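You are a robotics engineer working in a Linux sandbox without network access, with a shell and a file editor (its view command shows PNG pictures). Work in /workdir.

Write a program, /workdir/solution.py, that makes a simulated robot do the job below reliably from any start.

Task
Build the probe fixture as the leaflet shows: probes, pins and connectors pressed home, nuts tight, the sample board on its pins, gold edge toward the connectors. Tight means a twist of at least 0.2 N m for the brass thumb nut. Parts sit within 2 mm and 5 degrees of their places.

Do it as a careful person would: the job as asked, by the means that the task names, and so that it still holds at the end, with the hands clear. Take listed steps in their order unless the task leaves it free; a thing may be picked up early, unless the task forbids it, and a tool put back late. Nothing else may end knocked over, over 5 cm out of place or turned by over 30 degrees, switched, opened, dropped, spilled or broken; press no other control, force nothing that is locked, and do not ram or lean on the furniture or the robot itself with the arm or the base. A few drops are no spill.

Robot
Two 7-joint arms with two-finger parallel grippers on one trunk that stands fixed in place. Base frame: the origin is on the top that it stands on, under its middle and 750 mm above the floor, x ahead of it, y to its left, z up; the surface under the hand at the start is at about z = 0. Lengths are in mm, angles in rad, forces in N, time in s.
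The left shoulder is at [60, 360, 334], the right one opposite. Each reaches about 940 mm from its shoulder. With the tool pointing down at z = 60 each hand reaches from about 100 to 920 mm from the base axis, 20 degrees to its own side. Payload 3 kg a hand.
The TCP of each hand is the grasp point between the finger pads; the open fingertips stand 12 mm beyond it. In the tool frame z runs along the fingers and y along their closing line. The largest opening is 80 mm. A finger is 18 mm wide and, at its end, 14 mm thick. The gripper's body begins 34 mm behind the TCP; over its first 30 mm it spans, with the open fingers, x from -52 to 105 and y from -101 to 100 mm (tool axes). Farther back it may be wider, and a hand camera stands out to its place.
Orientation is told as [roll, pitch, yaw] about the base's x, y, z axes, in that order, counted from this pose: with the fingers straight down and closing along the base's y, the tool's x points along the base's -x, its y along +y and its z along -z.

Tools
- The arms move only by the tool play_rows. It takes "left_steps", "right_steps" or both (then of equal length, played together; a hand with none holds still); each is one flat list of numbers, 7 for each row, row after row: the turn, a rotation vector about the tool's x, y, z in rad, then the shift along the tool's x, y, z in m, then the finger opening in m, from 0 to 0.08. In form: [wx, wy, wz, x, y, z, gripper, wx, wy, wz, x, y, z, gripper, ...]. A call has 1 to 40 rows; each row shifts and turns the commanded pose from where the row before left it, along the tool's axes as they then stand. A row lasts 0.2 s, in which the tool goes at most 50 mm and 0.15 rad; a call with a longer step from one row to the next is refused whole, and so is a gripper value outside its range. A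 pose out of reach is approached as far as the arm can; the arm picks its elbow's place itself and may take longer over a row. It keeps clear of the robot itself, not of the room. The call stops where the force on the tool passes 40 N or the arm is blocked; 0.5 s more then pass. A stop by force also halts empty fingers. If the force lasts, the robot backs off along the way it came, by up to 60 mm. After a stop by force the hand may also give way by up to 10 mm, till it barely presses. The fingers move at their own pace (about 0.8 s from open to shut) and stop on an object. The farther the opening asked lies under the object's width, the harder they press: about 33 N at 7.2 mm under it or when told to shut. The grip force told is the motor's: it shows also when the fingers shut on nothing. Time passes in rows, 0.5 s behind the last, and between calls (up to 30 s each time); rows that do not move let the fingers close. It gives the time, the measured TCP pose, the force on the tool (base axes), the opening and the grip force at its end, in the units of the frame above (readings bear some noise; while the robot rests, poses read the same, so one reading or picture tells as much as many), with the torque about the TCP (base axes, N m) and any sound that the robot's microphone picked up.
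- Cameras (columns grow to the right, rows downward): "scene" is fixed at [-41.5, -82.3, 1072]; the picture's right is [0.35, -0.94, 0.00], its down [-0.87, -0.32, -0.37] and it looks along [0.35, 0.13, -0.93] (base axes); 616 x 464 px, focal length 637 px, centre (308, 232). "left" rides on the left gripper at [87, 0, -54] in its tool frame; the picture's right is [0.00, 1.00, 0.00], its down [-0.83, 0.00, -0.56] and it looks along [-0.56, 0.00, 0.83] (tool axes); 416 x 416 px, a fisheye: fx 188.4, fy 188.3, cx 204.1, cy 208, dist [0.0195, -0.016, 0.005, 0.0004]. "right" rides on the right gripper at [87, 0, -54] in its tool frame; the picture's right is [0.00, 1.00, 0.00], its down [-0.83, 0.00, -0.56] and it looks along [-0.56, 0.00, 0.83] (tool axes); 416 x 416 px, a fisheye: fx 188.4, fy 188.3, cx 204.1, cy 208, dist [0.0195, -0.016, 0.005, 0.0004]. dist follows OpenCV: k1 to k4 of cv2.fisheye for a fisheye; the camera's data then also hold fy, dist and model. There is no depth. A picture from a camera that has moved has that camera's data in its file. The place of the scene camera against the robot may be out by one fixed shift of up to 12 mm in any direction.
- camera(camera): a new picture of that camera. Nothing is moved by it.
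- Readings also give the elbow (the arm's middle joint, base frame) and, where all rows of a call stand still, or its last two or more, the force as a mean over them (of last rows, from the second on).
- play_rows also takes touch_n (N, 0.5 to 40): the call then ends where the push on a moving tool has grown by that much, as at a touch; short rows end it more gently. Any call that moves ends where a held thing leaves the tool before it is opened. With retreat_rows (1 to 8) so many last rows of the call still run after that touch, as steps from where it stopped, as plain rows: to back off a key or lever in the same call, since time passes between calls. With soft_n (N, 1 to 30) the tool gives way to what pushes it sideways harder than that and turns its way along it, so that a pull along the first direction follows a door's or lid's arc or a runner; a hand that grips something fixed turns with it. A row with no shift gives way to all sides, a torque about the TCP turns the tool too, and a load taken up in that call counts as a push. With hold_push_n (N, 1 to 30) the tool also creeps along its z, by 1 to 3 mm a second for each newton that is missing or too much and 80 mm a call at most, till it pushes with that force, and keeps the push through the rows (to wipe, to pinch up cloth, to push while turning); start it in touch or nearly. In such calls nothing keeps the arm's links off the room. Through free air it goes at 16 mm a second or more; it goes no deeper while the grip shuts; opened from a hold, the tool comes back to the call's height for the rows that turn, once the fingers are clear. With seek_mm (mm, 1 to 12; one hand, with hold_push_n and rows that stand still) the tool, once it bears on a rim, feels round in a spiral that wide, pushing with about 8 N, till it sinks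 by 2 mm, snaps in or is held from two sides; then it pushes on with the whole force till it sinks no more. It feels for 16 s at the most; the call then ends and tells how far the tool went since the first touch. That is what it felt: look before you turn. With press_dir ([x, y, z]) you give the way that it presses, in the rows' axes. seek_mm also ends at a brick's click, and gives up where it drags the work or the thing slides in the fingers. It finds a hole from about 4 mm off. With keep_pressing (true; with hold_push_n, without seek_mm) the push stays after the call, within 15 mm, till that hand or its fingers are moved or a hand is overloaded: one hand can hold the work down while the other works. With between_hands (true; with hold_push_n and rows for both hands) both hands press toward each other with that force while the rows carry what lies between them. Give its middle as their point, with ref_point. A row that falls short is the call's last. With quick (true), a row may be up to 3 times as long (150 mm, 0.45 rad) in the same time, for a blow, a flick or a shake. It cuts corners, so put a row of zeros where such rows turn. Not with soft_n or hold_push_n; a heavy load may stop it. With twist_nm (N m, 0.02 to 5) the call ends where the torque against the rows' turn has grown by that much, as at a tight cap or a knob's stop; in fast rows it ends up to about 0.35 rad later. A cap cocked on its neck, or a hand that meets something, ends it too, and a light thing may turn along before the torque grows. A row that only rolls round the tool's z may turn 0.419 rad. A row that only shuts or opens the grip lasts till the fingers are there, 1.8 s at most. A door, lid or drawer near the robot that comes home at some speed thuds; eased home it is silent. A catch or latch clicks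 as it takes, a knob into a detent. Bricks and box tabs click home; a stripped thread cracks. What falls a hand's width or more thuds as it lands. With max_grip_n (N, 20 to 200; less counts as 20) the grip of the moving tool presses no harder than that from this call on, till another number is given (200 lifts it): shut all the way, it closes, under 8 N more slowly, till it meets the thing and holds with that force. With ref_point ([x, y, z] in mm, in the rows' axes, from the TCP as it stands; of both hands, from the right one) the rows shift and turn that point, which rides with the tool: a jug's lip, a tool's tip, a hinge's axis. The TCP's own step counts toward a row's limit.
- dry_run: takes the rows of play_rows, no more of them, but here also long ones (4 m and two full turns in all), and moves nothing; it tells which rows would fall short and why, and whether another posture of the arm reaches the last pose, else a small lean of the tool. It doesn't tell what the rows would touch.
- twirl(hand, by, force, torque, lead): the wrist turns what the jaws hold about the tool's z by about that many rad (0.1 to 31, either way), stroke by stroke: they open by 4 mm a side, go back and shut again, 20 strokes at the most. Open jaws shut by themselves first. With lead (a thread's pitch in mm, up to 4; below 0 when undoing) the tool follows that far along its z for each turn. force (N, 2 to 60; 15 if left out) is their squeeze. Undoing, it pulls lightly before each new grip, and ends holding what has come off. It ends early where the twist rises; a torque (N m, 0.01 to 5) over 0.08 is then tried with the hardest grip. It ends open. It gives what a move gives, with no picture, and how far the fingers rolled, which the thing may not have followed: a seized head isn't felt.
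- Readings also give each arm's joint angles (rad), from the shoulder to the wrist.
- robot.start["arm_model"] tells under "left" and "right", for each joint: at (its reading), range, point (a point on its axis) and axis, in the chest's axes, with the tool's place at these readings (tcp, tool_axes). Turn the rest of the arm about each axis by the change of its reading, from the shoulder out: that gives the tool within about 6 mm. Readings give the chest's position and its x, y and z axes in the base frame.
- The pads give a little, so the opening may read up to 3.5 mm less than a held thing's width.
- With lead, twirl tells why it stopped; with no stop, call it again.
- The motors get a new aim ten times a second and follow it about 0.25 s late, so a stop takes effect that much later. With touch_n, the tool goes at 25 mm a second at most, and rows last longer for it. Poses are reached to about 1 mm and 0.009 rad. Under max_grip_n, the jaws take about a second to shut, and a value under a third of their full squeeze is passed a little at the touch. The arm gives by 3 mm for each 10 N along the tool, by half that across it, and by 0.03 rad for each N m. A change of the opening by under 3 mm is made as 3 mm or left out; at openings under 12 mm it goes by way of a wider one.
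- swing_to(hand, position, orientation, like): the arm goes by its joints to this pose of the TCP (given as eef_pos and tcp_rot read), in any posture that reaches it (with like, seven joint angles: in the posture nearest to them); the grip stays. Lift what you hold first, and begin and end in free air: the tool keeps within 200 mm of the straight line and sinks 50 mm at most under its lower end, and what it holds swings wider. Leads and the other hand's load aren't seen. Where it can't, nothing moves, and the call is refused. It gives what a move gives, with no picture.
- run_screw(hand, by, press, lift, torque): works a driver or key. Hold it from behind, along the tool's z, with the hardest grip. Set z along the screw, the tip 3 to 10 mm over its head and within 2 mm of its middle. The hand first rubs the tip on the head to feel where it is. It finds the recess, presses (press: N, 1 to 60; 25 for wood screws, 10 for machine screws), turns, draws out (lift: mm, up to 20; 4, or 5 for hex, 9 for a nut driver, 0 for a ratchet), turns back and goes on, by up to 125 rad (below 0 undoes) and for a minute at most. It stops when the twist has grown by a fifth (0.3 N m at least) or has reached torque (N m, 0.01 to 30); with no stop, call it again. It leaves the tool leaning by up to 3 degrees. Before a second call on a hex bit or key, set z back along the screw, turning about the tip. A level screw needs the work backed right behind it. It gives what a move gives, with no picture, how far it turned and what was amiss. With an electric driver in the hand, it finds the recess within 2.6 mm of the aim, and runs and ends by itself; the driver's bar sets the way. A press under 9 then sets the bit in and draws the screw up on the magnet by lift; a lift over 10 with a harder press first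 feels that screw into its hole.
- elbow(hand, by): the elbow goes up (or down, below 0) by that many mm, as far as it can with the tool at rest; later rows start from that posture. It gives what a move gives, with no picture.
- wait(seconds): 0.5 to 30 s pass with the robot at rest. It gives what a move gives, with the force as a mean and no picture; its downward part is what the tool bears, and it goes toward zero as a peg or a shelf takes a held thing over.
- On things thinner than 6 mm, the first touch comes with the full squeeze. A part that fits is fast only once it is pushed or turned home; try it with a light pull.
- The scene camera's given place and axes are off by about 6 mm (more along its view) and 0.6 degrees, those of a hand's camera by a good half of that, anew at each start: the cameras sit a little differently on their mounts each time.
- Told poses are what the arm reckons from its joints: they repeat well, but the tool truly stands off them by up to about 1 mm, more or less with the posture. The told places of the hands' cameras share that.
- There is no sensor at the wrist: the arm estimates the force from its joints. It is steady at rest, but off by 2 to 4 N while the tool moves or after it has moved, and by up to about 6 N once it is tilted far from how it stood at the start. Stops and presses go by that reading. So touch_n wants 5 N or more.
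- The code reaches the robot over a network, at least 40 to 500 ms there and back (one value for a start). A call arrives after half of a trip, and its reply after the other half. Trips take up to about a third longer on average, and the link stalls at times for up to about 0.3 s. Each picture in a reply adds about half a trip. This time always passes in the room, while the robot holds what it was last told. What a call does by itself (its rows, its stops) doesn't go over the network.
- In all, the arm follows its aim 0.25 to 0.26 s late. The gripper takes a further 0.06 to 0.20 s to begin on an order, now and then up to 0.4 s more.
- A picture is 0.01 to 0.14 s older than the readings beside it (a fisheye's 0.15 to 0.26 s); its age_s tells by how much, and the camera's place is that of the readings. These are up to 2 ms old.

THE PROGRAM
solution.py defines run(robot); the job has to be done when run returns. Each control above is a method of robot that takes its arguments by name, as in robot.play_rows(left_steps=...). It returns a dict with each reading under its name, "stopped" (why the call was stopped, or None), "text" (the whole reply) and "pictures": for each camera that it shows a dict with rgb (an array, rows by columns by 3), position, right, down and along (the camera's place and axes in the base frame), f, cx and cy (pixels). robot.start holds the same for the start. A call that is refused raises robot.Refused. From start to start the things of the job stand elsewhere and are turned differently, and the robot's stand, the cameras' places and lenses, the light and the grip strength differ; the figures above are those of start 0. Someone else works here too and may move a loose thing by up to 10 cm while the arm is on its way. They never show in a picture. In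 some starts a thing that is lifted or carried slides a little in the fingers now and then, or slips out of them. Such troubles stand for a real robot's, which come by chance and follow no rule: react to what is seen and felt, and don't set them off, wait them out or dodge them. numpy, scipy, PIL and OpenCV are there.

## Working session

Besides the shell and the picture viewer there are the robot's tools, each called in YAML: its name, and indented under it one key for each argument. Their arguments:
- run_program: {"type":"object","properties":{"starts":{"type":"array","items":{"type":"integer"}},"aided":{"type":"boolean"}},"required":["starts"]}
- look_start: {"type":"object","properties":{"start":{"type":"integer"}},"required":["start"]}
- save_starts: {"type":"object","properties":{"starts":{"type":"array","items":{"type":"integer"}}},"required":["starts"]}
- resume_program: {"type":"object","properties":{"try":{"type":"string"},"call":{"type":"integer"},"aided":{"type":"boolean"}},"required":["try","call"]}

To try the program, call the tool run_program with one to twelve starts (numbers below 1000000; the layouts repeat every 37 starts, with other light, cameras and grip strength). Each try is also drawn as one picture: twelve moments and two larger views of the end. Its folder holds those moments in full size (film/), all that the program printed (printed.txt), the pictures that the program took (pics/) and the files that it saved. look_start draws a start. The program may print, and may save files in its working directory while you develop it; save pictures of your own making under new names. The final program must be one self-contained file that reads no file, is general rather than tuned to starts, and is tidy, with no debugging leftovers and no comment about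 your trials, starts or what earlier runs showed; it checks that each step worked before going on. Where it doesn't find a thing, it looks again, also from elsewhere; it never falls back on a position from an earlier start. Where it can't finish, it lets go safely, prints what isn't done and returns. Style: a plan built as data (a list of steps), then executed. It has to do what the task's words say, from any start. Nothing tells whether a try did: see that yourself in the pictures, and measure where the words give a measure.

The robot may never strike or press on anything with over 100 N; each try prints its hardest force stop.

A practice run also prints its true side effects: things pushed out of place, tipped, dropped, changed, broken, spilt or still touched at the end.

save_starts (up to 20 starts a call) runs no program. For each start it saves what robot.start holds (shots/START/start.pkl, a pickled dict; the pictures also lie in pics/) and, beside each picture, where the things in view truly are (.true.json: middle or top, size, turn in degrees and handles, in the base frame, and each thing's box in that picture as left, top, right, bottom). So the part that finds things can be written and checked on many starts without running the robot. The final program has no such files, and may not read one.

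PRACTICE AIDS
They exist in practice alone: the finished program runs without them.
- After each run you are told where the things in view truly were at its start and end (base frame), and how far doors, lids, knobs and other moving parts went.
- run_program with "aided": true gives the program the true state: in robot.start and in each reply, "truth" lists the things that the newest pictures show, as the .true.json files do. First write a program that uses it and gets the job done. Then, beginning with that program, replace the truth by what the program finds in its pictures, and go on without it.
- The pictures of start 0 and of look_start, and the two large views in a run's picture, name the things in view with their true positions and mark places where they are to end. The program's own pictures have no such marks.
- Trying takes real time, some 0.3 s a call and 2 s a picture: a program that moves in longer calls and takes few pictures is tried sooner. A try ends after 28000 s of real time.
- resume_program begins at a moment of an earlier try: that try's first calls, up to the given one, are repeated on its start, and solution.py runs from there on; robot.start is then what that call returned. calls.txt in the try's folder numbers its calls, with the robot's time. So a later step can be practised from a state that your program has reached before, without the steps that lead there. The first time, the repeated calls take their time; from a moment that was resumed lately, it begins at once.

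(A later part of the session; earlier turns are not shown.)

```bash
cd /workdir/w && cat src/40_view.py src/50_match.py
```

```text
# ---------------------------------------------------------------- pictures

def pick_up(image, pixels):
    """The image's values at fractional pixel places; zero outside it."""
    flat = np.float32(pixels).reshape(-1, 2)
    padded = np.vstack([flat, np.zeros((1024 - len(flat) % 1024, 2), np.float32)]).reshape(-1, 1024, 2)
    values = cv2.remap(image, padded, None, cv2.INTER_LINEAR)
    return values.reshape(-1, *image.shape[2:])[:len(flat)].reshape(pixels.shape[:-1] + image.shape[2:])


def blur(image, width):
    return cv2.GaussianBlur(image, (0, 0), width)


def eye_of(picture):
    axes = np.array([picture["right"], picture["down"], picture["along"]]).T
    return Pose(Rotation.from_matrix(axes).as_matrix(), picture["position"])


@lru_cache(None)
def pixel_grid(height, width):
    return np.float32(np.dstack(np.meshgrid(np.arange(width), np.arange(height))))


class View:
    """One picture of a hand's fisheye camera, with the place that it was taken from."""

    def __init__(self, picture, eye, white=(190, 190, 190)):
        self.eye, self.rgb, self.white = eye, np.float32(picture["rgb"]), np.float32(white)
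        self.focal = np.float32([picture["f"], picture["fy"]])
        self.centre = np.float32([picture["cx"], picture["cy"]])
        self.dist = [float(k) for k in picture["dist"]]
        self.pixels = pixel_grid(*self.rgb.shape[:2])
        self.clear = np.float32(length(self.pixels - self.centre) < 0.485 * self.rgb.shape[1])
        self.bare = self

    def project(self, points):
        q = (np.float32(points) - np.float32(self.eye.p)) @ np.float32(self.eye.R)
        across = np.hypot(q[..., 0], q[..., 1]) + 1e-6
        angle = np.arctan2(across, q[..., 2])
        square, (k1, k2, k3, k4) = angle * angle, self.dist
        bent = angle * (1 + square * (k1 + square * (k2 + square * (k3 + square * k4))))
        return q[..., :2] * (bent / across)[..., None] * self.focal + self.centre

    def rays(self, pixels):
        flat = (pixels - self.centre) / self.focal
        angle = bent = length(flat)[..., None]
        for _ in range(3):
            angle = bent / (1 + sum(k * angle ** (2 * i + 2) for i, k in enumerate(self.dist)))
        return np.concatenate([unit(flat) * np.sin(angle), np.cos(angle)], -1) @ self.eye.R.T

    def cover(self, shape, pose, grow=1.5):
        """Leaves out the part of the picture that this shape hides; the whole is kept as bare."""
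        self.bare = copy(self)
        coarse = self.pixels[1::3, 1::3]
        inward = pose.inverse()
        far = inward(self.eye.p + 1000 * self.rays(coarse.reshape(-1, 2)))
        free = np.isinf(shape.entries(inward(self.eye.p), far, grow)).all(1).reshape(coarse.shape[:2])
        self.clear = self.clear * (cv2.resize(np.float32(free), self.clear.shape[::-1]) > 0.7)

    def sees(self, points):
        return pick_up(self.clear, self.project(points)) > 0.99

    @lru_cache(24)
    def lines(self, width):
        """The direction of the local edge, as a doubled angle; of length one on a clear edge."""
        if width:
            return blur(self.lines(0), width)
        log = np.log(self.rgb + 10)
        gx, gy = (cv2.Scharr(log, -1, *d, scale=1 / 32) for d in ((1, 0), (0, 1)))
        xx, yy, xy = (cv2.transform(square, np.full((1, 3), 1 / 3)) for square in (gx * gx, gy * gy, gx * gy))
        return np.dstack([xx - yy, 2 * xy]) / (xx + yy + FAINT_EDGE ** 2)[..., None]

    @lru_cache(1)
    def busy(self, width):
        """How rich in edges each pixel's surroundings are."""
        return blur(cv2.magnitude(*cv2.split(self.lines(1.0))), width)

    @lru_cache(36)
    def colour(self, name, width):
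        """How well each pixel has the named colour, from zero to one."""
        if width:
            return blur(self.colour(name, 0), width)
        red, blue, red_leeway, blue_leeway, least, most = COLOURS[name]
        r, g, b = cv2.split(np.log((self.rgb + 10) / (self.white + 10)))
        off, light = ((r - g - red) / red_leeway) ** 2 + ((b - g - blue) / blue_leeway) ** 2, np.exp(10 * cv2.max(r, cv2.max(g, b)))
        return 1 / (1 + off * off * off + least ** 10 / light + light / most ** 10)


@dataclass(eq=False)
class Thing:
    shape: Shape
    pose: Pose
    kind: Kind = None
    stance: Stance = None
    score: float = 1.0
    seat: Pose = None

    @property
    def middle(self):
        return self.pose(self.shape.middle)

    def gap(self, points):
        return self.shape.gap(self.pose.inverse()(points))


def unhidden(view, points, things):
    """Which points the view shows, with these things in the way."""
    seen = view.sees(points)
    ways = unit(points - view.eye.p)
    for thing in things:
        near = seen & (length(np.cross(ways, thing.middle - view.eye.p)) < thing.shape.radius)
        if near.any():
            inward = thing.pose.inverse()
            seen[near] = (thing.shape.entries(inward(view.eye.p), inward(points[near]), -0.4) >= 1).all(1)
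    return seen


def trace(view, shape, pose, others=()):
    """The visible edge points of a placed shape, their pixels, the normals there and their edges' numbers."""
    points, directions, facing = shape.outline(pose.inverse()(view.eye.p)[None])
    points, directions = pose(points[facing]), directions[facing] @ pose.R.T
    pixels = view.project(points)
    along = view.project(points + directions) - pixels
    scale = view.focal[0] / length(points - view.eye.p)
    keep = unhidden(view, points, [Thing(shape, pose), *others]) & (length(along) > 0.25 * scale)
    return points[keep], pixels[keep], unit(along[keep])[:, ::-1] * [-1, 1], shape.groups[facing[0]][keep]


def edge_offsets(view, pixels, normals, window):
    """How far along each normal the picture's edge lies, and how clear it is there."""
    places = np.arange(-int(5 * window) - 2, int(5 * window) + 3) / 2
    profile = pick_up(view.rgb, pixels[:, None] + places[:, None] * normals[:, None])
    change = profile[:, 2:] - profile[:, :-2]
    slope = length(change)
    clearness = np.tanh(slope / (length(profile[:, 1:-1]) + 20) / (2 * FAINT_EDGE))
    left, middle, right = slope[:, :-2], slope[:, 1:-1], slope[:, 2:]
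    merit = ((middle >= left) & (middle > right)) * (clearness * slope ** 0.3)[:, 1:-1]
    best = np.argmax(merit * np.exp(-0.5 * (places[2:-2] / window) ** 2), 1)
    at = np.arange(len(best)), best
    nudge = 0.25 * (right - left)[at] / (2 * middle - left - right + 1e-6)[at]
    offsets = places[2:-2][best] + np.clip(nudge, -0.5, 0.5)
    lines = pick_up(view.lines(0), pixels + offsets[:, None] * normals)
    return offsets, np.clip(agreement(lines, normals), 0, 1) * (merit[at] > 0)


def agreement(lines, normals):
    nx, ny = normals[..., 0], normals[..., 1]
    return lines[..., 0] * (nx * nx - ny * ny) + lines[..., 1] * 2 * nx * ny


def fit(shape, pose, views, doubt, others=(), axes=np.eye(3), pivot=None):
    """Moves a pose till the shape's edges lie on those of the views.

    doubt tells how far it may be off: three turns about the pivot and three shifts, in the given axes.
    """
    pivot = pose(shape.middle) if pivot is None else pivot
    doubt, moved = np.array(doubt, float), np.zeros(6)
    for window in (2.5, 1.8, 1.2, 0.9, 0.9):
        normal, target = np.eye(6), -moved
        for view in views:
            points, pixels, normals, _ = trace(view, shape, pose, others)
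            if len(points) < 4:
                continue
            offsets, clearness = edge_offsets(view, pixels, normals, window)
            pull = ((view.project(points[:, None] + np.eye(3) / 2) - pixels[:, None]) * normals[:, None]).sum(-1) * 2
            slopes = np.hstack([np.cross(points - pivot, pull) @ axes, pull @ axes]) * doubt
            weights = clearness / (1 + (offsets / (0.6 * window)) ** 2) / window ** 2
            normal = normal + slopes.T @ (slopes * weights[:, None])
            target = target + slopes.T @ (offsets * weights)
        step = np.linalg.solve(normal, target)
        moved += step
        vector, shift = (step * doubt).reshape(2, 3) @ axes.T
        pose, pivot = pose.turned(vector, pivot) + shift, pivot + shift
    return pose


def weighted(views, middles):
    """Each view with the numbers of the places that it is among the nearest to, and its weight for them."""
    ranges = np.zeros((len(views), len(middles)), np.float32)
    for view, row in zip(views, ranges):
        row += length(middles - view.eye.p)
        near = np.flatnonzero(row < 400)
        row[near] *= np.where(view.sees(middles[near]), 1, 3)
    least = ranges.min(0)
    for view, row in zip(views, ranges):
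        weight = (least / row) ** 2
        near = np.flatnonzero(weight > 0.4)
        for start in range(0, len(near), 2000):
            yield view, near[start:start + 2000], weight[near[start:start + 2000]]


def colour_share(shape, R, middles, views, width, count=20):
    """For many poses at once: how much of the shape's colours the views show there."""
    shares = 1.0
    for name in dict.fromkeys(shape.tints):
        spots = shape.spots[shape.tints == name] - np.float32(shape.middle)
        spots = spots[np.linspace(0, len(spots) - 1, min(len(spots), count)).astype(int)]
        sums = np.zeros((2, len(R)))
        for view, at, weight in weighted(views, middles):
            pixels = view.project(spots @ np.float32(R[at]).transpose(0, 2, 1) + middles[at, None])
            seen = pick_up(view.clear, pixels)
            sums[:, at] += weight * np.array([pick_up(view.colour(name, width), pixels) * seen, 0.8 * seen + 0.2]).sum(2)
        shares = shares * (sums[0] / sums[1] + (0 if name == shape.solids[0].colour else 0.7))
    return shares


def edge_share(shape, R, middles, views, width, count):
    """For many poses at once: how well about so many points of the shape's edges match the views."""
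    sums = np.zeros((2, len(R)))
    for view, at, weight in weighted(views, middles):
        axes = np.float32(R[at]).transpose(0, 2, 1)
        origin = np.float32(middles[at] - R[at] @ shape.middle)[:, None]
        eyes = ((np.float32(view.eye.p) - origin) @ np.float32(R[at]))[:, 0]
        points, directions, facing = shape.outline(eyes, 1 + len(shape.edges) // count)
        pixels = view.project(points @ axes + origin)
        along = unit(view.project((points + directions) @ axes + origin) - pixels)
        seen = facing * pick_up(view.clear, pixels)
        agreed = -agreement(pick_up(view.lines(width), pixels), along)
        sums[:, at] += weight * np.array([agreed * seen, 0.8 * seen + 0.2 * facing]).sum(2)
    return sums[0] / (sums[1] + 1e-6) + 0.1


def match(thing, views, others=()):
    """How well a placed thing explains the views, from zero to one. A missing edge or colour weighs heavily."""
    shape, pose = thing.shape, thing.pose
    edges, colours, most = np.zeros((2, shape.groups[-1] + 1)), {}, 0
    for view in views:
        weight = (100 / length(view.eye.p - thing.middle)) ** 2
        _, pixels, normals, groups = trace(view, shape, pose, others)
        offsets, clearness = edge_offsets(view, pixels, normals, 1.0)
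        np.add.at(edges[0], groups, weight * clearness * np.exp(-0.7 * offsets ** 2))
        np.add.at(edges[1], groups, weight)
        most = max(most, len(groups) / len(shape.edges))
        tints, fronts = shape.tints_seen(pose.inverse()(view.eye.p))
        spots, seen = pose(shape.spots), unhidden(view, pose(fronts), others)
        for name in set(tints[seen]) - {""}:
            pixels = view.project(spots[seen & (tints == name)])
            telling = np.where(pick_up(view.rgb, pixels).max(1) > GLARE, 0.1, 1)
            shown = pick_up(view.colour(name, 0), pixels)
            colours[name] = colours.get(name, 0) + weight * np.array([shown @ telling, telling.sum()])
    if not colours or not edges.any():
        return 0.0
    shares = [(np.sqrt(got * total).sum() / total.sum()) ** 2 for got, total in (edges, np.transpose(list(colours.values())))]
    return np.prod(shares) * min(1, most / 0.15) / thing.kind.shown


def calibrate(pictures):
    """From pictures of an open hand: its camera's place in the tool frame, and the gripper's colour."""
    view = View({**pictures[0], "rgb": np.median([picture["rgb"] for picture in pictures], 0)}, MOUNT)
    shifts = np.array(list(product(np.arange(-10, 10.1, 1.0), repeat=3)))
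    tried = PADS, np.tile(np.eye(3), (len(shifts), 1, 1)), PADS.middle + shifts, [view], 1.0
    rough = Pose(p=shifts[np.argmax(edge_share(*tried, 100) * colour_share(*tried))])
    pads = fit(PADS, rough, [view], [0.004] * 3 + [3] * 3, pivot=MOUNT.p)
    return pads.inverse() @ MOUNT, pick_up(blur(view.rgb, 5), view.project(np.array([22, 0, -52])))


# ---------------------------------------------------------------- finding things

SURE = 0.41


def nearest(views, point, count=4):
    """The views that show a point best."""
    ranked = sorted((view for view in views if view.sees(point)), key=lambda view: length(view.eye.p - point))
    return [view for view in ranked[:count] if length(view.eye.p - point) < 2.4 * length(ranked[0].eye.p - point)]


def best_apart(scores, points, apart, count):
    """The numbers of the best scores whose points lie apart."""
    chosen, scores = [], scores.copy()
    while len(chosen) < count and len(scores) and scores.max() > 0:
        chosen.append(scores.argmax())
        scores[length(points - points[chosen[-1]]) < apart] = 0
    return chosen


def seen_from_all(views, points, image_of):
    """The mean, over the nearest views, of what a map made from each view shows at the points."""
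    sums = np.zeros((2, len(points)))
    for view, at, weight in weighted(views, points):
        pixels = view.project(points[at])
        sums[:, at] += weight * pick_up(view.clear, pixels) * np.array([pick_up(image_of(view), pixels), 1 + 0 * at])
    return sums[0] / (sums[1] + 0.05)


def promising(shape, middles, views, others):
    """The free places where the views show the shape's main colour and some edges; lone patches first."""
    reach, tint = min(12, round(np.sort(shape.halves[0])[1] / 3, 1)), shape.solids[0].colour
    merit = seen_from_all(views, middles, lambda view: view.colour(tint, reach))
    merit *= np.tanh(8 * seen_from_all(views, middles, lambda view: view.busy(2.5 * reach)))
    middles, merit = middles[merit > 0.12], merit[merit > 0.12]
    if shape.radius < 50 and len(middles):
        merit *= 1.1 - seen_from_all(views, middles, lambda view: view.colour(tint, 12))
    middles = middles[np.argsort(-merit)]
    for other in others:
        near = np.flatnonzero(length(middles - other.middle) < other.shape.radius + 4)
        middles = np.delete(middles, near[other.gap(middles[near]) < 2], 0)
    return middles[:8000 if tint in ("grey", "steel") else 1200]


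def polish(shape, stance, R, middles, views, step):
    """Improves rough poses by trying many around each of them, in ever smaller steps."""
    free = np.array([stance.lean, stance.lean, stance.period > 0, 1, 1, 1.5 * (stance.level is None)])
    trials = np.random.default_rng(0).normal(size=(int(20 * free.sum()), 6)) * free
    trials[0] = 0
    for size in step * np.array([0.8, 0.55, 0.35, 0.2]):
        tried_R = turn(trials[:, :3] * size / shape.radius) @ R[:, None]
        tried_middles = middles[:, None] + trials[:, 3:] * size
        tried = shape, tried_R.reshape(-1, 3, 3), tried_middles.reshape(-1, 3), views, round(1 + size) / 2
        best = np.arange(len(R)), (edge_share(*tried, 130) * colour_share(*tried)).reshape(len(R), -1).argmax(1)
        R, middles = tried_R[best], tried_middles[best]
    return [Pose(axes, middle - axes @ shape.middle) for axes, middle in zip(R, middles)]


def settle(thing, views, others, shift=3.0):
    """Fits a resting thing to the views, and scores it anew. A tipped thing loses by reaching into others."""
    lean, rise = 0.1 * thing.stance.lean, shift if thing.stance.level is None else 0.7
    thing.pose = fit(thing.shape, thing.pose, views, [lean, lean, 0.2, shift, shift, rise], others)
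    thing.score = match(thing, views, others)
    for other in others:
        if thing.pose.R[2, 2] < 0.9 and length(other.middle - thing.middle) < other.shape.radius + thing.shape.radius:
            thing.score *= np.exp(-6 * (other.gap(thing.pose(thing.shape.cloud)) < -1.5).mean())
    return thing


def straighten(thing):
    """Lays a thing that is nearly level quite level. A round one is turned so that its y axis is level."""
    pose, axis = thing.pose, thing.pose.R[:, 2]
    if thing.kind.round and abs(axis[2]) < 0.999:
        level = unit(np.cross(Z, axis))
        pose = Pose(np.array([np.cross(level, axis), level, axis]).T, pose.p)
    tilt = min((tilt_of(way) for way in (*pose.R.T, *-pose.R.T) if way[2] > 0.5), key=length)
    thing.pose = pose.turned(-tilt, thing.middle) if length(tilt) * thing.shape.radius < 1.6 else pose
    return thing


def search(kind, stance, count, views, area, levels, others):
    """Candidates for a kind of thing in one stance, in an area (least and most x, then y), at about these levels."""
    shape = kind.shape.from_above(stance.axes)
    step = float(np.clip(shape.radius / 9, 2.5, 7))
    lift = -((kind.shape.cloud - shape.middle) @ stance.axes.T)[:, 2].min()
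    heights = lift + np.array(levels if stance.level is None else [stance.level])
    middles = np.array(list(product(spread(*area[:2], step), spread(*area[2:], step), heights)))
    yaws = spread(-stance.period / 2, stance.period / 2, 1.8 * step / shape.radius)
    middles = promising(shape, middles, views, others)
    if not len(middles):
        return []
    R, middles = np.tile(turn(yaws[:, None] * Z) @ stance.axes, (len(middles), 1, 1)), np.repeat(middles, len(yaws), 0)
    width = round(step) / 2
    if len(R) > 5000:
        rough = (colour_share(shape, R, middles, views, width, 8) if shape.radius > 50
                 else edge_share(shape, R, middles, views, width, 24))
        kept = np.argsort(-rough)[:5000]
        R, middles = R[kept], middles[kept]
    scores = colour_share(shape, R, middles, views, width) * edge_share(shape, R, middles, views, width, 100)
    keys = np.hstack([middles * [1, 1, 0.3], R[:, :, 0] * shape.radius / 2, R[:, :, 2] * shape.radius / 2])
    best = best_apart(scores, keys, 3.5 * step, 2 * count + (2 if shape.radius > 50 else 12))
    poses = polish(shape, stance, R[best], middles[best], views, step) if best else []
    if abs(stance.axes[2, 2]) < 0.1:
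        poses += [pose.turned(np.pi * Z, pose(shape.middle)) for pose in poses[:2 * count]]
    things = [Thing(kind.shape, pose, kind, stance) for pose in poses]
    return [settle(thing, nearest(views, thing.middle), others) for thing in things]


def overlap(one, other):
    """Whether two things claim the same space."""
    if length(one.middle - other.middle) > one.shape.radius + other.shape.radius:
        return False
    return any((b.gap(a.pose(a.shape.core)) < 0).mean() > 0.2 for a, b in ((one, other), (other, one)))


def certain(thing, views):
    """Whether a thing matches well, and was seen twice from near enough for its size."""
    ranges = np.array([length(view.eye.p - thing.middle) for view in views if view.sees(thing.middle)]) - 1.5 * thing.shape.radius
    return thing.score >= SURE and (ranges < 170).any() and (ranges < 235).sum() >= 2


def find(kind, count, views, area, levels, others, stances, plausible):
    """Plausible things of a kind, best first. Later stances are tried only while fewer than count are certain."""
    candidates, best = [], []
    for stance in stances:
        sure = [thing for thing in best if certain(thing, views)]
        if len(sure) >= count:
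            break
        candidates += filter(plausible, search(kind, stance, count - len(sure), views, area, levels, [*others, *sure]))
        best = []
        for thing in sorted(candidates, key=lambda thing: -thing.score):
            if thing.score >= thing.stance.least and len(best) < count + 2 and not any(overlap(thing, t) for t in [*best, *others]):
                best.append(thing)
    return sorted(best, key=lambda thing: not certain(thing, views))


def find_bulky(views, area):
    """Points on what else stands on the table: dark bins, which are tall, and cloth."""
    xs, ys = spread(*area[:2], 8), spread(*area[2:], 8)
    grid = np.array(list(product(xs, ys, [40.0])))
    dark, cloth = (seen_from_all(views, grid, lambda view: view.colour(name, 0)) for name in ("black", "cloth"))
    taken = cv2.morphologyEx(np.uint8(dark + cloth > 0.55).reshape(len(xs), -1), cv2.MORPH_OPEN, np.ones((6, 6)))
    count, labels = cv2.connectedComponents(taken)
    patches = [labels.ravel() == label for label in range(1, count)]
    return np.vstack([np.zeros((0, 3))] + [grid[patch] + rise * Z for patch in patches
                                           for rise in ((5, 40, 75) if dark[patch].mean() > 0.2 else (5,))])
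```

```bash
cd /workdir/w && cat src/60_arm.py src/70_plan.py
```

```text
# ---------------------------------------------------------------- the arms

CARRY, ROLL = 160, 0.41

# Outer points of the hand and the wrist, and how far each must stay from the other arm's column and from the mast.
BULGES = np.array([(0, 100, -70), (0, -100, -70), (105, 0, -70), (0, 0, -207)])
BULGE_ROOM = np.array([(122, 68), (122, 68), (122, 68), (194, 98)])


class Mishap(Exception):
    """Something went otherwise than planned; the step can be tried again."""


class Arm:
    """One arm: where it is and where it is told to be, what it holds, and its camera."""

    def __init__(self, robot, side):
        self.robot, self.side, self.sign = robot, side, 1 if side == "left" else -1
        self.shoulder = np.add(robot.start["arm_model"][side]["point"][0], robot.start["chest position"])
        self.rest = Pose(tool_axes(0), self.shoulder + [200, 380 * self.sign, 6])
        self.columns = np.array([self.shoulder[:2] * [1, -1] - [14, 0], [self.shoulder[0] - 100, 0]])
        self.read(robot.start)
        self.aim, self.opening = self.pose, 80
        self.mount, self.white = MOUNT, None
        self.held, self.grip = None, None
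        self.shunned = []

    def read(self, reply):
        roll, pitch, yaw = reply[f"{self.side}_tcp_rot"]
        self.pose = Pose(tool_axes(yaw, pitch, roll), reply[f"{self.side}_eef_pos"])
        self.gap, self.joints = reply[f"{self.side}_opening"], reply[f"{self.side}_joint angles"]

    @property
    def resting(self):
        return length(self.aim.p - self.rest.p) < 10

    def bearing(self, pose):
        """The tool's tilt, its yaw without the tilt, and how far that yaw is from the middle of the wrist's range."""
        tilt = tilt_of(-pose.R[:, 2])
        x, y, _ = pose.p - self.shoulder
        middle = np.arctan2(y, x) - self.sign * np.pi / 4
        twist = wrap(Pose(turn(-tilt) @ pose.R).yaw + np.pi - middle)
        return tilt, middle + twist, twist

    def strain(self, pose):
        """How hard it is to come down to a pose: near zero at ease, large at a limit of the joints."""
        tilt, _, twist = self.bearing(pose)
        down = pose.R[:, 2]
        wrists = pose.p + np.linspace(0, max(0, CARRY - pose.p[2]), 4)[:, None] * Z - 207 * down - self.shoulder
        spans = np.hypot(wrists @ down, length(np.cross(wrists, down)) - 88)
        room = length(pose(BULGES)[:, None, :2] - self.columns) - BULGE_ROOM
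        excess = [(220 - spans.min()) / 8, (spans.max() - 675) / 12, (abs(twist) - 2.1) / 0.2, (20 - room.min()) / 6,
                  (-self.sign * pose.p[1] - 300) / 25]
        failed = sum(np.exp(-(length(pose.p - other.p) / 35) ** 2 - (angle_between(pose, other) / 0.45) ** 2)
                     for other in self.shunned)
        return np.exp(np.minimum(excess, 9)).sum() + 10 * failed + 0.1 * abs(twist)

    def route(self, target, height):
        """Poses that lead up, across and over the target, around the shoulder and within the wrist's range."""
        ends = []
        for pose in (self.aim, target):
            tilt, yaw, _ = self.bearing(pose)
            ends.append([*pose.p[:2] - self.shoulder[:2], max(pose.p[2], height), yaw, *tilt])
        ends = np.array(ends)
        change = ends[1] - ends[0]
        closest = 300 if self.held and self.held.kind.name in LARGE else min(330, *length(ends[:, :2]))
        count = int(max(length(change[:3]) / 44, (abs(change[3]) + length(change[4:])) / 0.14)) + 2
        between = np.linspace(*ends, count)
        between[:, :2] *= np.maximum(1, closest / length(between[:, :2]))[:, None]
        return [Pose(turn(tilt) @ tool_axes(yaw), self.shoulder * [1, 1, 0] + [x, y, z])
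                for x, y, z, yaw, *tilt in (ends[0], *between, ends[1])]

    def rows(self, poses, step, swing):
        """Rows that lead through the poses, none longer than step and swing. A mere roll may be as long as ROLL."""
        rows = []
        for start, end in zip([self.aim, *poses], poses):
            vector, shift = turn_of(start.R.T @ end.R), start.R.T @ (end.p - start.p)
            rolls = length(shift) < 0.9 and length(vector[:2]) < 0.05
            count = int(max(length(shift) / step, length(vector) / max(swing, ROLL * rolls))) + 1
            rows += [[*vector / count, *turn(-vector * i / count) @ shift / count / 1000, self.opening / 1000]
                     for i in range(count)]
        return np.array(rows)

    def steps(self, rows):
        return {f"{self.side}_steps": rows.ravel().tolist()}

    def reaches(self, poses):
        rows = self.rows(poses[:-1][::1 + len(poses) // 12] + poses[-1:], 200, 1.5)
        return "fall short" not in self.robot.dry_run(**self.steps(rows))["text"]

    def play(self, poses, step=46, strict=True, **options):
        """Leads the tool through the poses. Tells whether one of the options stopped it, and what was heard.

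        If strict, it is a Mishap to fall short or to be stopped otherwise.
        """
        rows, end = self.rows(poses, step, 0.145), poses[-1]
        for part in np.array_split(rows, (len(rows) + 39) // 40):
            reply = self.robot.play_rows(**self.steps(part), **options)
            self.read(reply)
            short = "out of reach" in reply["text"]
            if reply["stopped"] or short:
                break
        if reply["stopped"] or short or "hold_push_n" in options:
            self.aim = self.pose
        elif length(end.p - self.aim.p) > 25:
            self.aim = end.turned(beyond(turn_of(self.pose.R @ end.R.T), 0.012), end.p) + beyond(self.pose.p - end.p, 0.8)
        else:
            self.aim = end
        if self.held:
            self.held.pose = self.pose @ self.grip.pose.inverse()
            if self.gap < self.grip.width / 2:
                thing, self.held = self.held, None
                thing.score = 0
                raise Mishap(f"the {thing.kind.name} slipped out of the fingers")
        if strict and (short or (reply["stopped"] and not options)):
            self.shunned.append(end)
            raise Mishap(f"the {self.side} arm {'fell short' if short else 'was stopped on its way'}")
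        return bool(reply["stopped"]), reply["text"]

    def unwind(self):
        """Rises, and brings the elbow back over the line from the shoulder to the hand. If hemmed in, it swings free."""
        self.play([self.aim + max(0, CARRY - self.aim.p[2]) * Z], strict=False)
        target = self.aim if self.aim.p[2] > CARRY - 5 else Pose(self.aim.R, (340, 100 * self.sign, 300))
        _, yaw, twist = self.bearing(target)
        like = np.array(self.joints) * [0, 1, 0, 1, 1, 1, 0]
        like[[0, 6]] = self.sign * np.array([twist - yaw, twist]) - np.pi / 4
        angles = Rotation.from_matrix(target.R @ tool_axes(0)).as_euler("xyz")
        try:
            self.read(self.robot.swing_to(hand=self.side, position=target.p.tolist(), orientation=angles.tolist(), like=like.tolist()))
            self.aim = target
        except self.robot.Refused as refusal:
            print(f"The {self.side} arm keeps its posture: {refusal}")

    def go(self, target, **options):
        return self.play([target, target], **options)

    def open(self, opening):
        self.opening, self.held = min(80, opening), None
        self.play([self.aim], strict=False)

    def shut(self):
        self.opening = 0
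        self.play([self.aim], strict=False)

    def shove(self, force, depth):
        """Pushes down by this depth with about this force. Tells what was heard.

        Under the load the arm gives way upward and, the more it is stretched, outward; the rows make up for both.
        """
        outward = (self.aim.p - self.shoulder) * [1, 1, 0]
        give = 0.3 * force * (Z + unit(outward) * np.interp(length(outward), (240, 380), (0, 0.3)))
        poses = [self.aim + (-share * give - down * Z) for share, down in ((0.6, 0), (0.7, depth), (1.1, depth), (1.1, depth))]
        return self.play(poses, step=1.2, touch_n=force + 4)[1]

    def seek(self, force, width):
        """Feels round for a hole, pushing down. Tells what was heard."""
        return self.play([self.aim] * 8, hold_push_n=force, press_dir=(-self.aim.R[2]).tolist(), seek_mm=width)[1]

    def shoot(self):
        return self.robot.camera(camera=self.side)["pictures"][self.side], self.pose, round(self.gap)

    def view(self, picture, pose, gap):
        view = View(picture, pose @ self.mount, self.white)
        view.cover(hand(gap, gap), pose, grow=0.5)
        return view

    def look(self):
        return self.view(*self.shoot())


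# ---------------------------------------------------------------- choosing grips

TOO_HARD = 25
FIXED = "base", "tray"

# One way to have a part in hand: the part's pose, and by how much the fingers open around it.
Hold = namedtuple("Hold", "cost arm grip pose play")


class Surroundings:
    """What stands near a place, as points, to tell how cramped the hand would be there."""

    def __init__(self, place, things, bulky):
        groups = [(thing.pose(thing.shape.cloud), 1.3 if thing.kind.name in FIXED else 2.0 if thing.seat else 3.0, thing)
                  for thing in things if length(thing.middle - place) < thing.shape.radius + 300] + [(bulky, 8.0, None)]
        groups = [(points[(length((points - place)[:, :2]) < 260) & (points[:, 2] > place[2] - 70)], *rest)
                  for points, *rest in groups]
        self.points = np.vstack([points for points, _, _ in groups])
        self.owners = np.repeat(np.arange(len(groups)), [len(points) for points, _, _ in groups])
        self.margins, self.things = np.array([group[1] for group in groups]), [group[2] for group in groups]

    def costs(self, shape, tool):
        """For each neighbour, a cost that grows as the hand comes near it."""
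        points = tool.inverse()(self.points)
        depth, across = points[:, 2], length(points[:, :2])
        near = (depth < 25) & (across < np.where(depth < -20, 135, 75))
        gaps = np.full(len(self.things), 100.0)
        np.minimum.at(gaps, self.owners[near], shape.gap(points[near]))
        costs = 4 * np.exp(-gaps / self.margins)
        costs[-1] = min(costs[-1], 10)
        return costs

    def cramp(self, shape, tool):
        return self.costs(shape, tool).sum() + np.exp(min(9, -shape.lowest(tool) / 0.7))


def tilt_cost(tool):
    return 3 * max(0, 1 + tool.R[2, 2]) ** 0.5 + (TOO_HARD if tool.R[2, 2] > -0.6 else 0)


def holds(arms, grip, poses, surroundings, plays):
    """For each arm that can, the cheapest way to have a part in this grip at one of the poses."""
    best = {}
    for pose in poses:
        tool = pose @ grip.pose
        if tilt_cost(tool) > TOO_HARD:
            continue
        costs = {arm: arm.strain(tool) + tilt_cost(tool) + 0.3 * arm.resting for arm in arms}
        for rank, play in enumerate(plays):
            hopeful = [arm for arm in arms if costs[arm] + rank < (best[arm].cost if arm in best else TOO_HARD)]
            cramp = hopeful and surroundings.cramp(hand(grip.width, grip.width + play), tool)
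            for arm in hopeful:
                if costs[arm] + rank + cramp < (best[arm].cost if arm in best else TOO_HARD):
                    best[arm] = Hold(costs[arm] + rank + cramp, arm, grip, pose, play)
    return list(best.values())


def snatch(arms, thing, surroundings):
    """The cheapest hold of any sort, straight or askew, by which a cramped part can at least be taken out."""
    cloud, (long, *_, high) = thing.pose(thing.shape.cloud), thing.shape.halves[0]
    line = long * X if long > high else high * Z

    def hold(values):
        along, across, back, yaw, pitch, roll = values
        R = turn(yaw * Z) @ tool_axes(0, pitch, roll)
        tool = Pose(R, thing.pose(thing.shape.middle + np.sin(along) * line) + R @ [7 * np.sin(across), 0, -2 - 5.5 * np.sin(back)])
        x, y, z = tool.inverse()(cloud).T
        between = y[(abs(x) < 11) & (z < 14)]
        tool, width = tool + R[:, 1] * (between.min() + between.max()) / 2, round(np.ptp(between)) + 1
        closing = abs(R[:, 1] @ thing.pose.R)
        skew = np.arccos(min(1, max(length(closing[:2]), closing[2]) if thing.kind.round else closing.max()))
        cost = (20 * skew ** 2 + np.sin(along) ** 2 + np.sin(across) ** 2 + np.sin(back) + width / 12 + tilt_cost(tool)
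                + surroundings.cramp(hand(width - 4, width + 3), tool) + TOO_HARD * (width > 70))
        grip = Grip(thing.pose.inverse() @ tool, width, None)
        return min((Hold(cost + arm.strain(tool), arm, grip, thing.pose, 4) for arm in arms), key=lambda one: one.cost), values

    random = np.random.default_rng(0)
    tried = [hold(random.normal(size=6) * [2, 2, 2, 9, 0.35, 0.15]) for _ in range(600)]
    for size in (0.4, 0.25, 0.15, 0.1, 0.05):
        tried = sorted(tried, key=lambda trial: trial[0].cost)[:12]
        tried += [hold(values + size * random.normal(size=6) * [2, 2, 2, 1, 0.6, 0.4]) for _, values in tried * 15]
    return min((one for one, _ in tried), key=lambda one: one.cost)


def clash(one, other, pose):
    """Whether two hands come too near, the other one at this pose in the frame of the one."""
    return any((a.gap(b_pose(b.cloud)) < np.where(b.cloud[:, 2] > -34.5, 0.5, 3)).any()
               for a, b, b_pose in ((one, other, pose), (other, one, pose.inverse())))


def meeting(giver, given, taker, taken, twins):
    """Where two arms can hold one part in these grips: the cost, the giver's pose, and the part's twin for the taker."""
    best = TOO_HARD, None, None
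    giving, taking = hand(given.width, given.width + 7), hand(taken.width, taken.width + 10)
    for twin in twins:
        other = given.pose.inverse() @ twin @ taken.pose
        if any(clash(giving, taking, other + apart) for apart in (0, -25 * other.R[:, 2], -55 * other.R[:, 2], 25 * Z, 60 * Z)):
            continue
        toward = unit(Z - other.R[:, 2]) * -giver.sign
        side = unit(np.cross(toward, X if abs(toward[0]) < 0.9 else Y))
        for swing, roll in product((0, 0.5, -0.5), np.arange(12) * np.pi / 6):
            R = turn(swing * Z) @ turn(roll * Y) @ np.array([side, toward, np.cross(side, toward)])
            tool = Pose(R, (350, 0, 260))
            cost = sum(arm.strain(pose) + 2 * (1 + pose.R[2, 2]) ** 2 for arm, pose in ((giver, tool), (taker, tool @ other)))
            best = min(best, (cost + abs(swing), tool, twin), key=lambda choice: choice[0])
    return best


# How a part gets to its seat: straight, through the other hand (with place and tool), or by way of a free spot.
Way = namedtuple("Way", "cost thing pick place tool twin", defaults=(None, None, None))


def best_way(arms, thing, seat, at_thing, at_seat, bound):
    """The cheapest way to bring a thing to the seat, if one costs less than the bound."""
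    kind, best, picks, places = thing.kind, Way(bound, None, None), [], []
    here, there = ([pose @ twin for twin in kind.twins] for pose in (thing.pose, seat))
    for grip in kind.grips:
        if grip.cost + 1 > best.cost:
            break
        taken = holds(arms, grip, here, at_thing, (13, 7))
        put = holds(arms, grip, there, at_seat, (7,)) if kind.goes_on_in(grip) else []
        picks, places = picks + taken, places + put
        for pick, place in product(taken, put):
            if pick.arm is place.arm and grip.cost + pick.cost + place.cost < best.cost:
                best = Way(grip.cost + pick.cost + place.cost, thing, pick, place)
    pairs = [(4 + pick.cost + pick.grip.cost + place.cost + place.grip.cost, pick, place)
             for pick, place in product(picks, places) if pick.arm is not place.arm and kind.shape.radius < 50]
    for cost, pick, place in sorted(pairs, key=lambda pair: pair[0])[:1500]:
        if cost + 1 > best.cost:
            break
        extra, tool, twin = meeting(pick.arm, pick.grip, place.arm, place.grip, kind.twins[::3] if kind.round else kind.twins)
        if tool and cost + extra < best.cost:
            best = Way(cost + extra, thing, pick, place, tool, twin)
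    for pick in picks:
        if 15 + pick.cost + pick.grip.cost < best.cost:
            best = Way(15 + pick.cost + pick.grip.cost, thing, pick)
    if best.cost > 20 and kind.shape.radius < 50:
        pick = snatch(arms, thing, at_thing)
        best = min(best, Way(17 + pick.cost, thing, pick), key=lambda way: way.cost)
    return best
```

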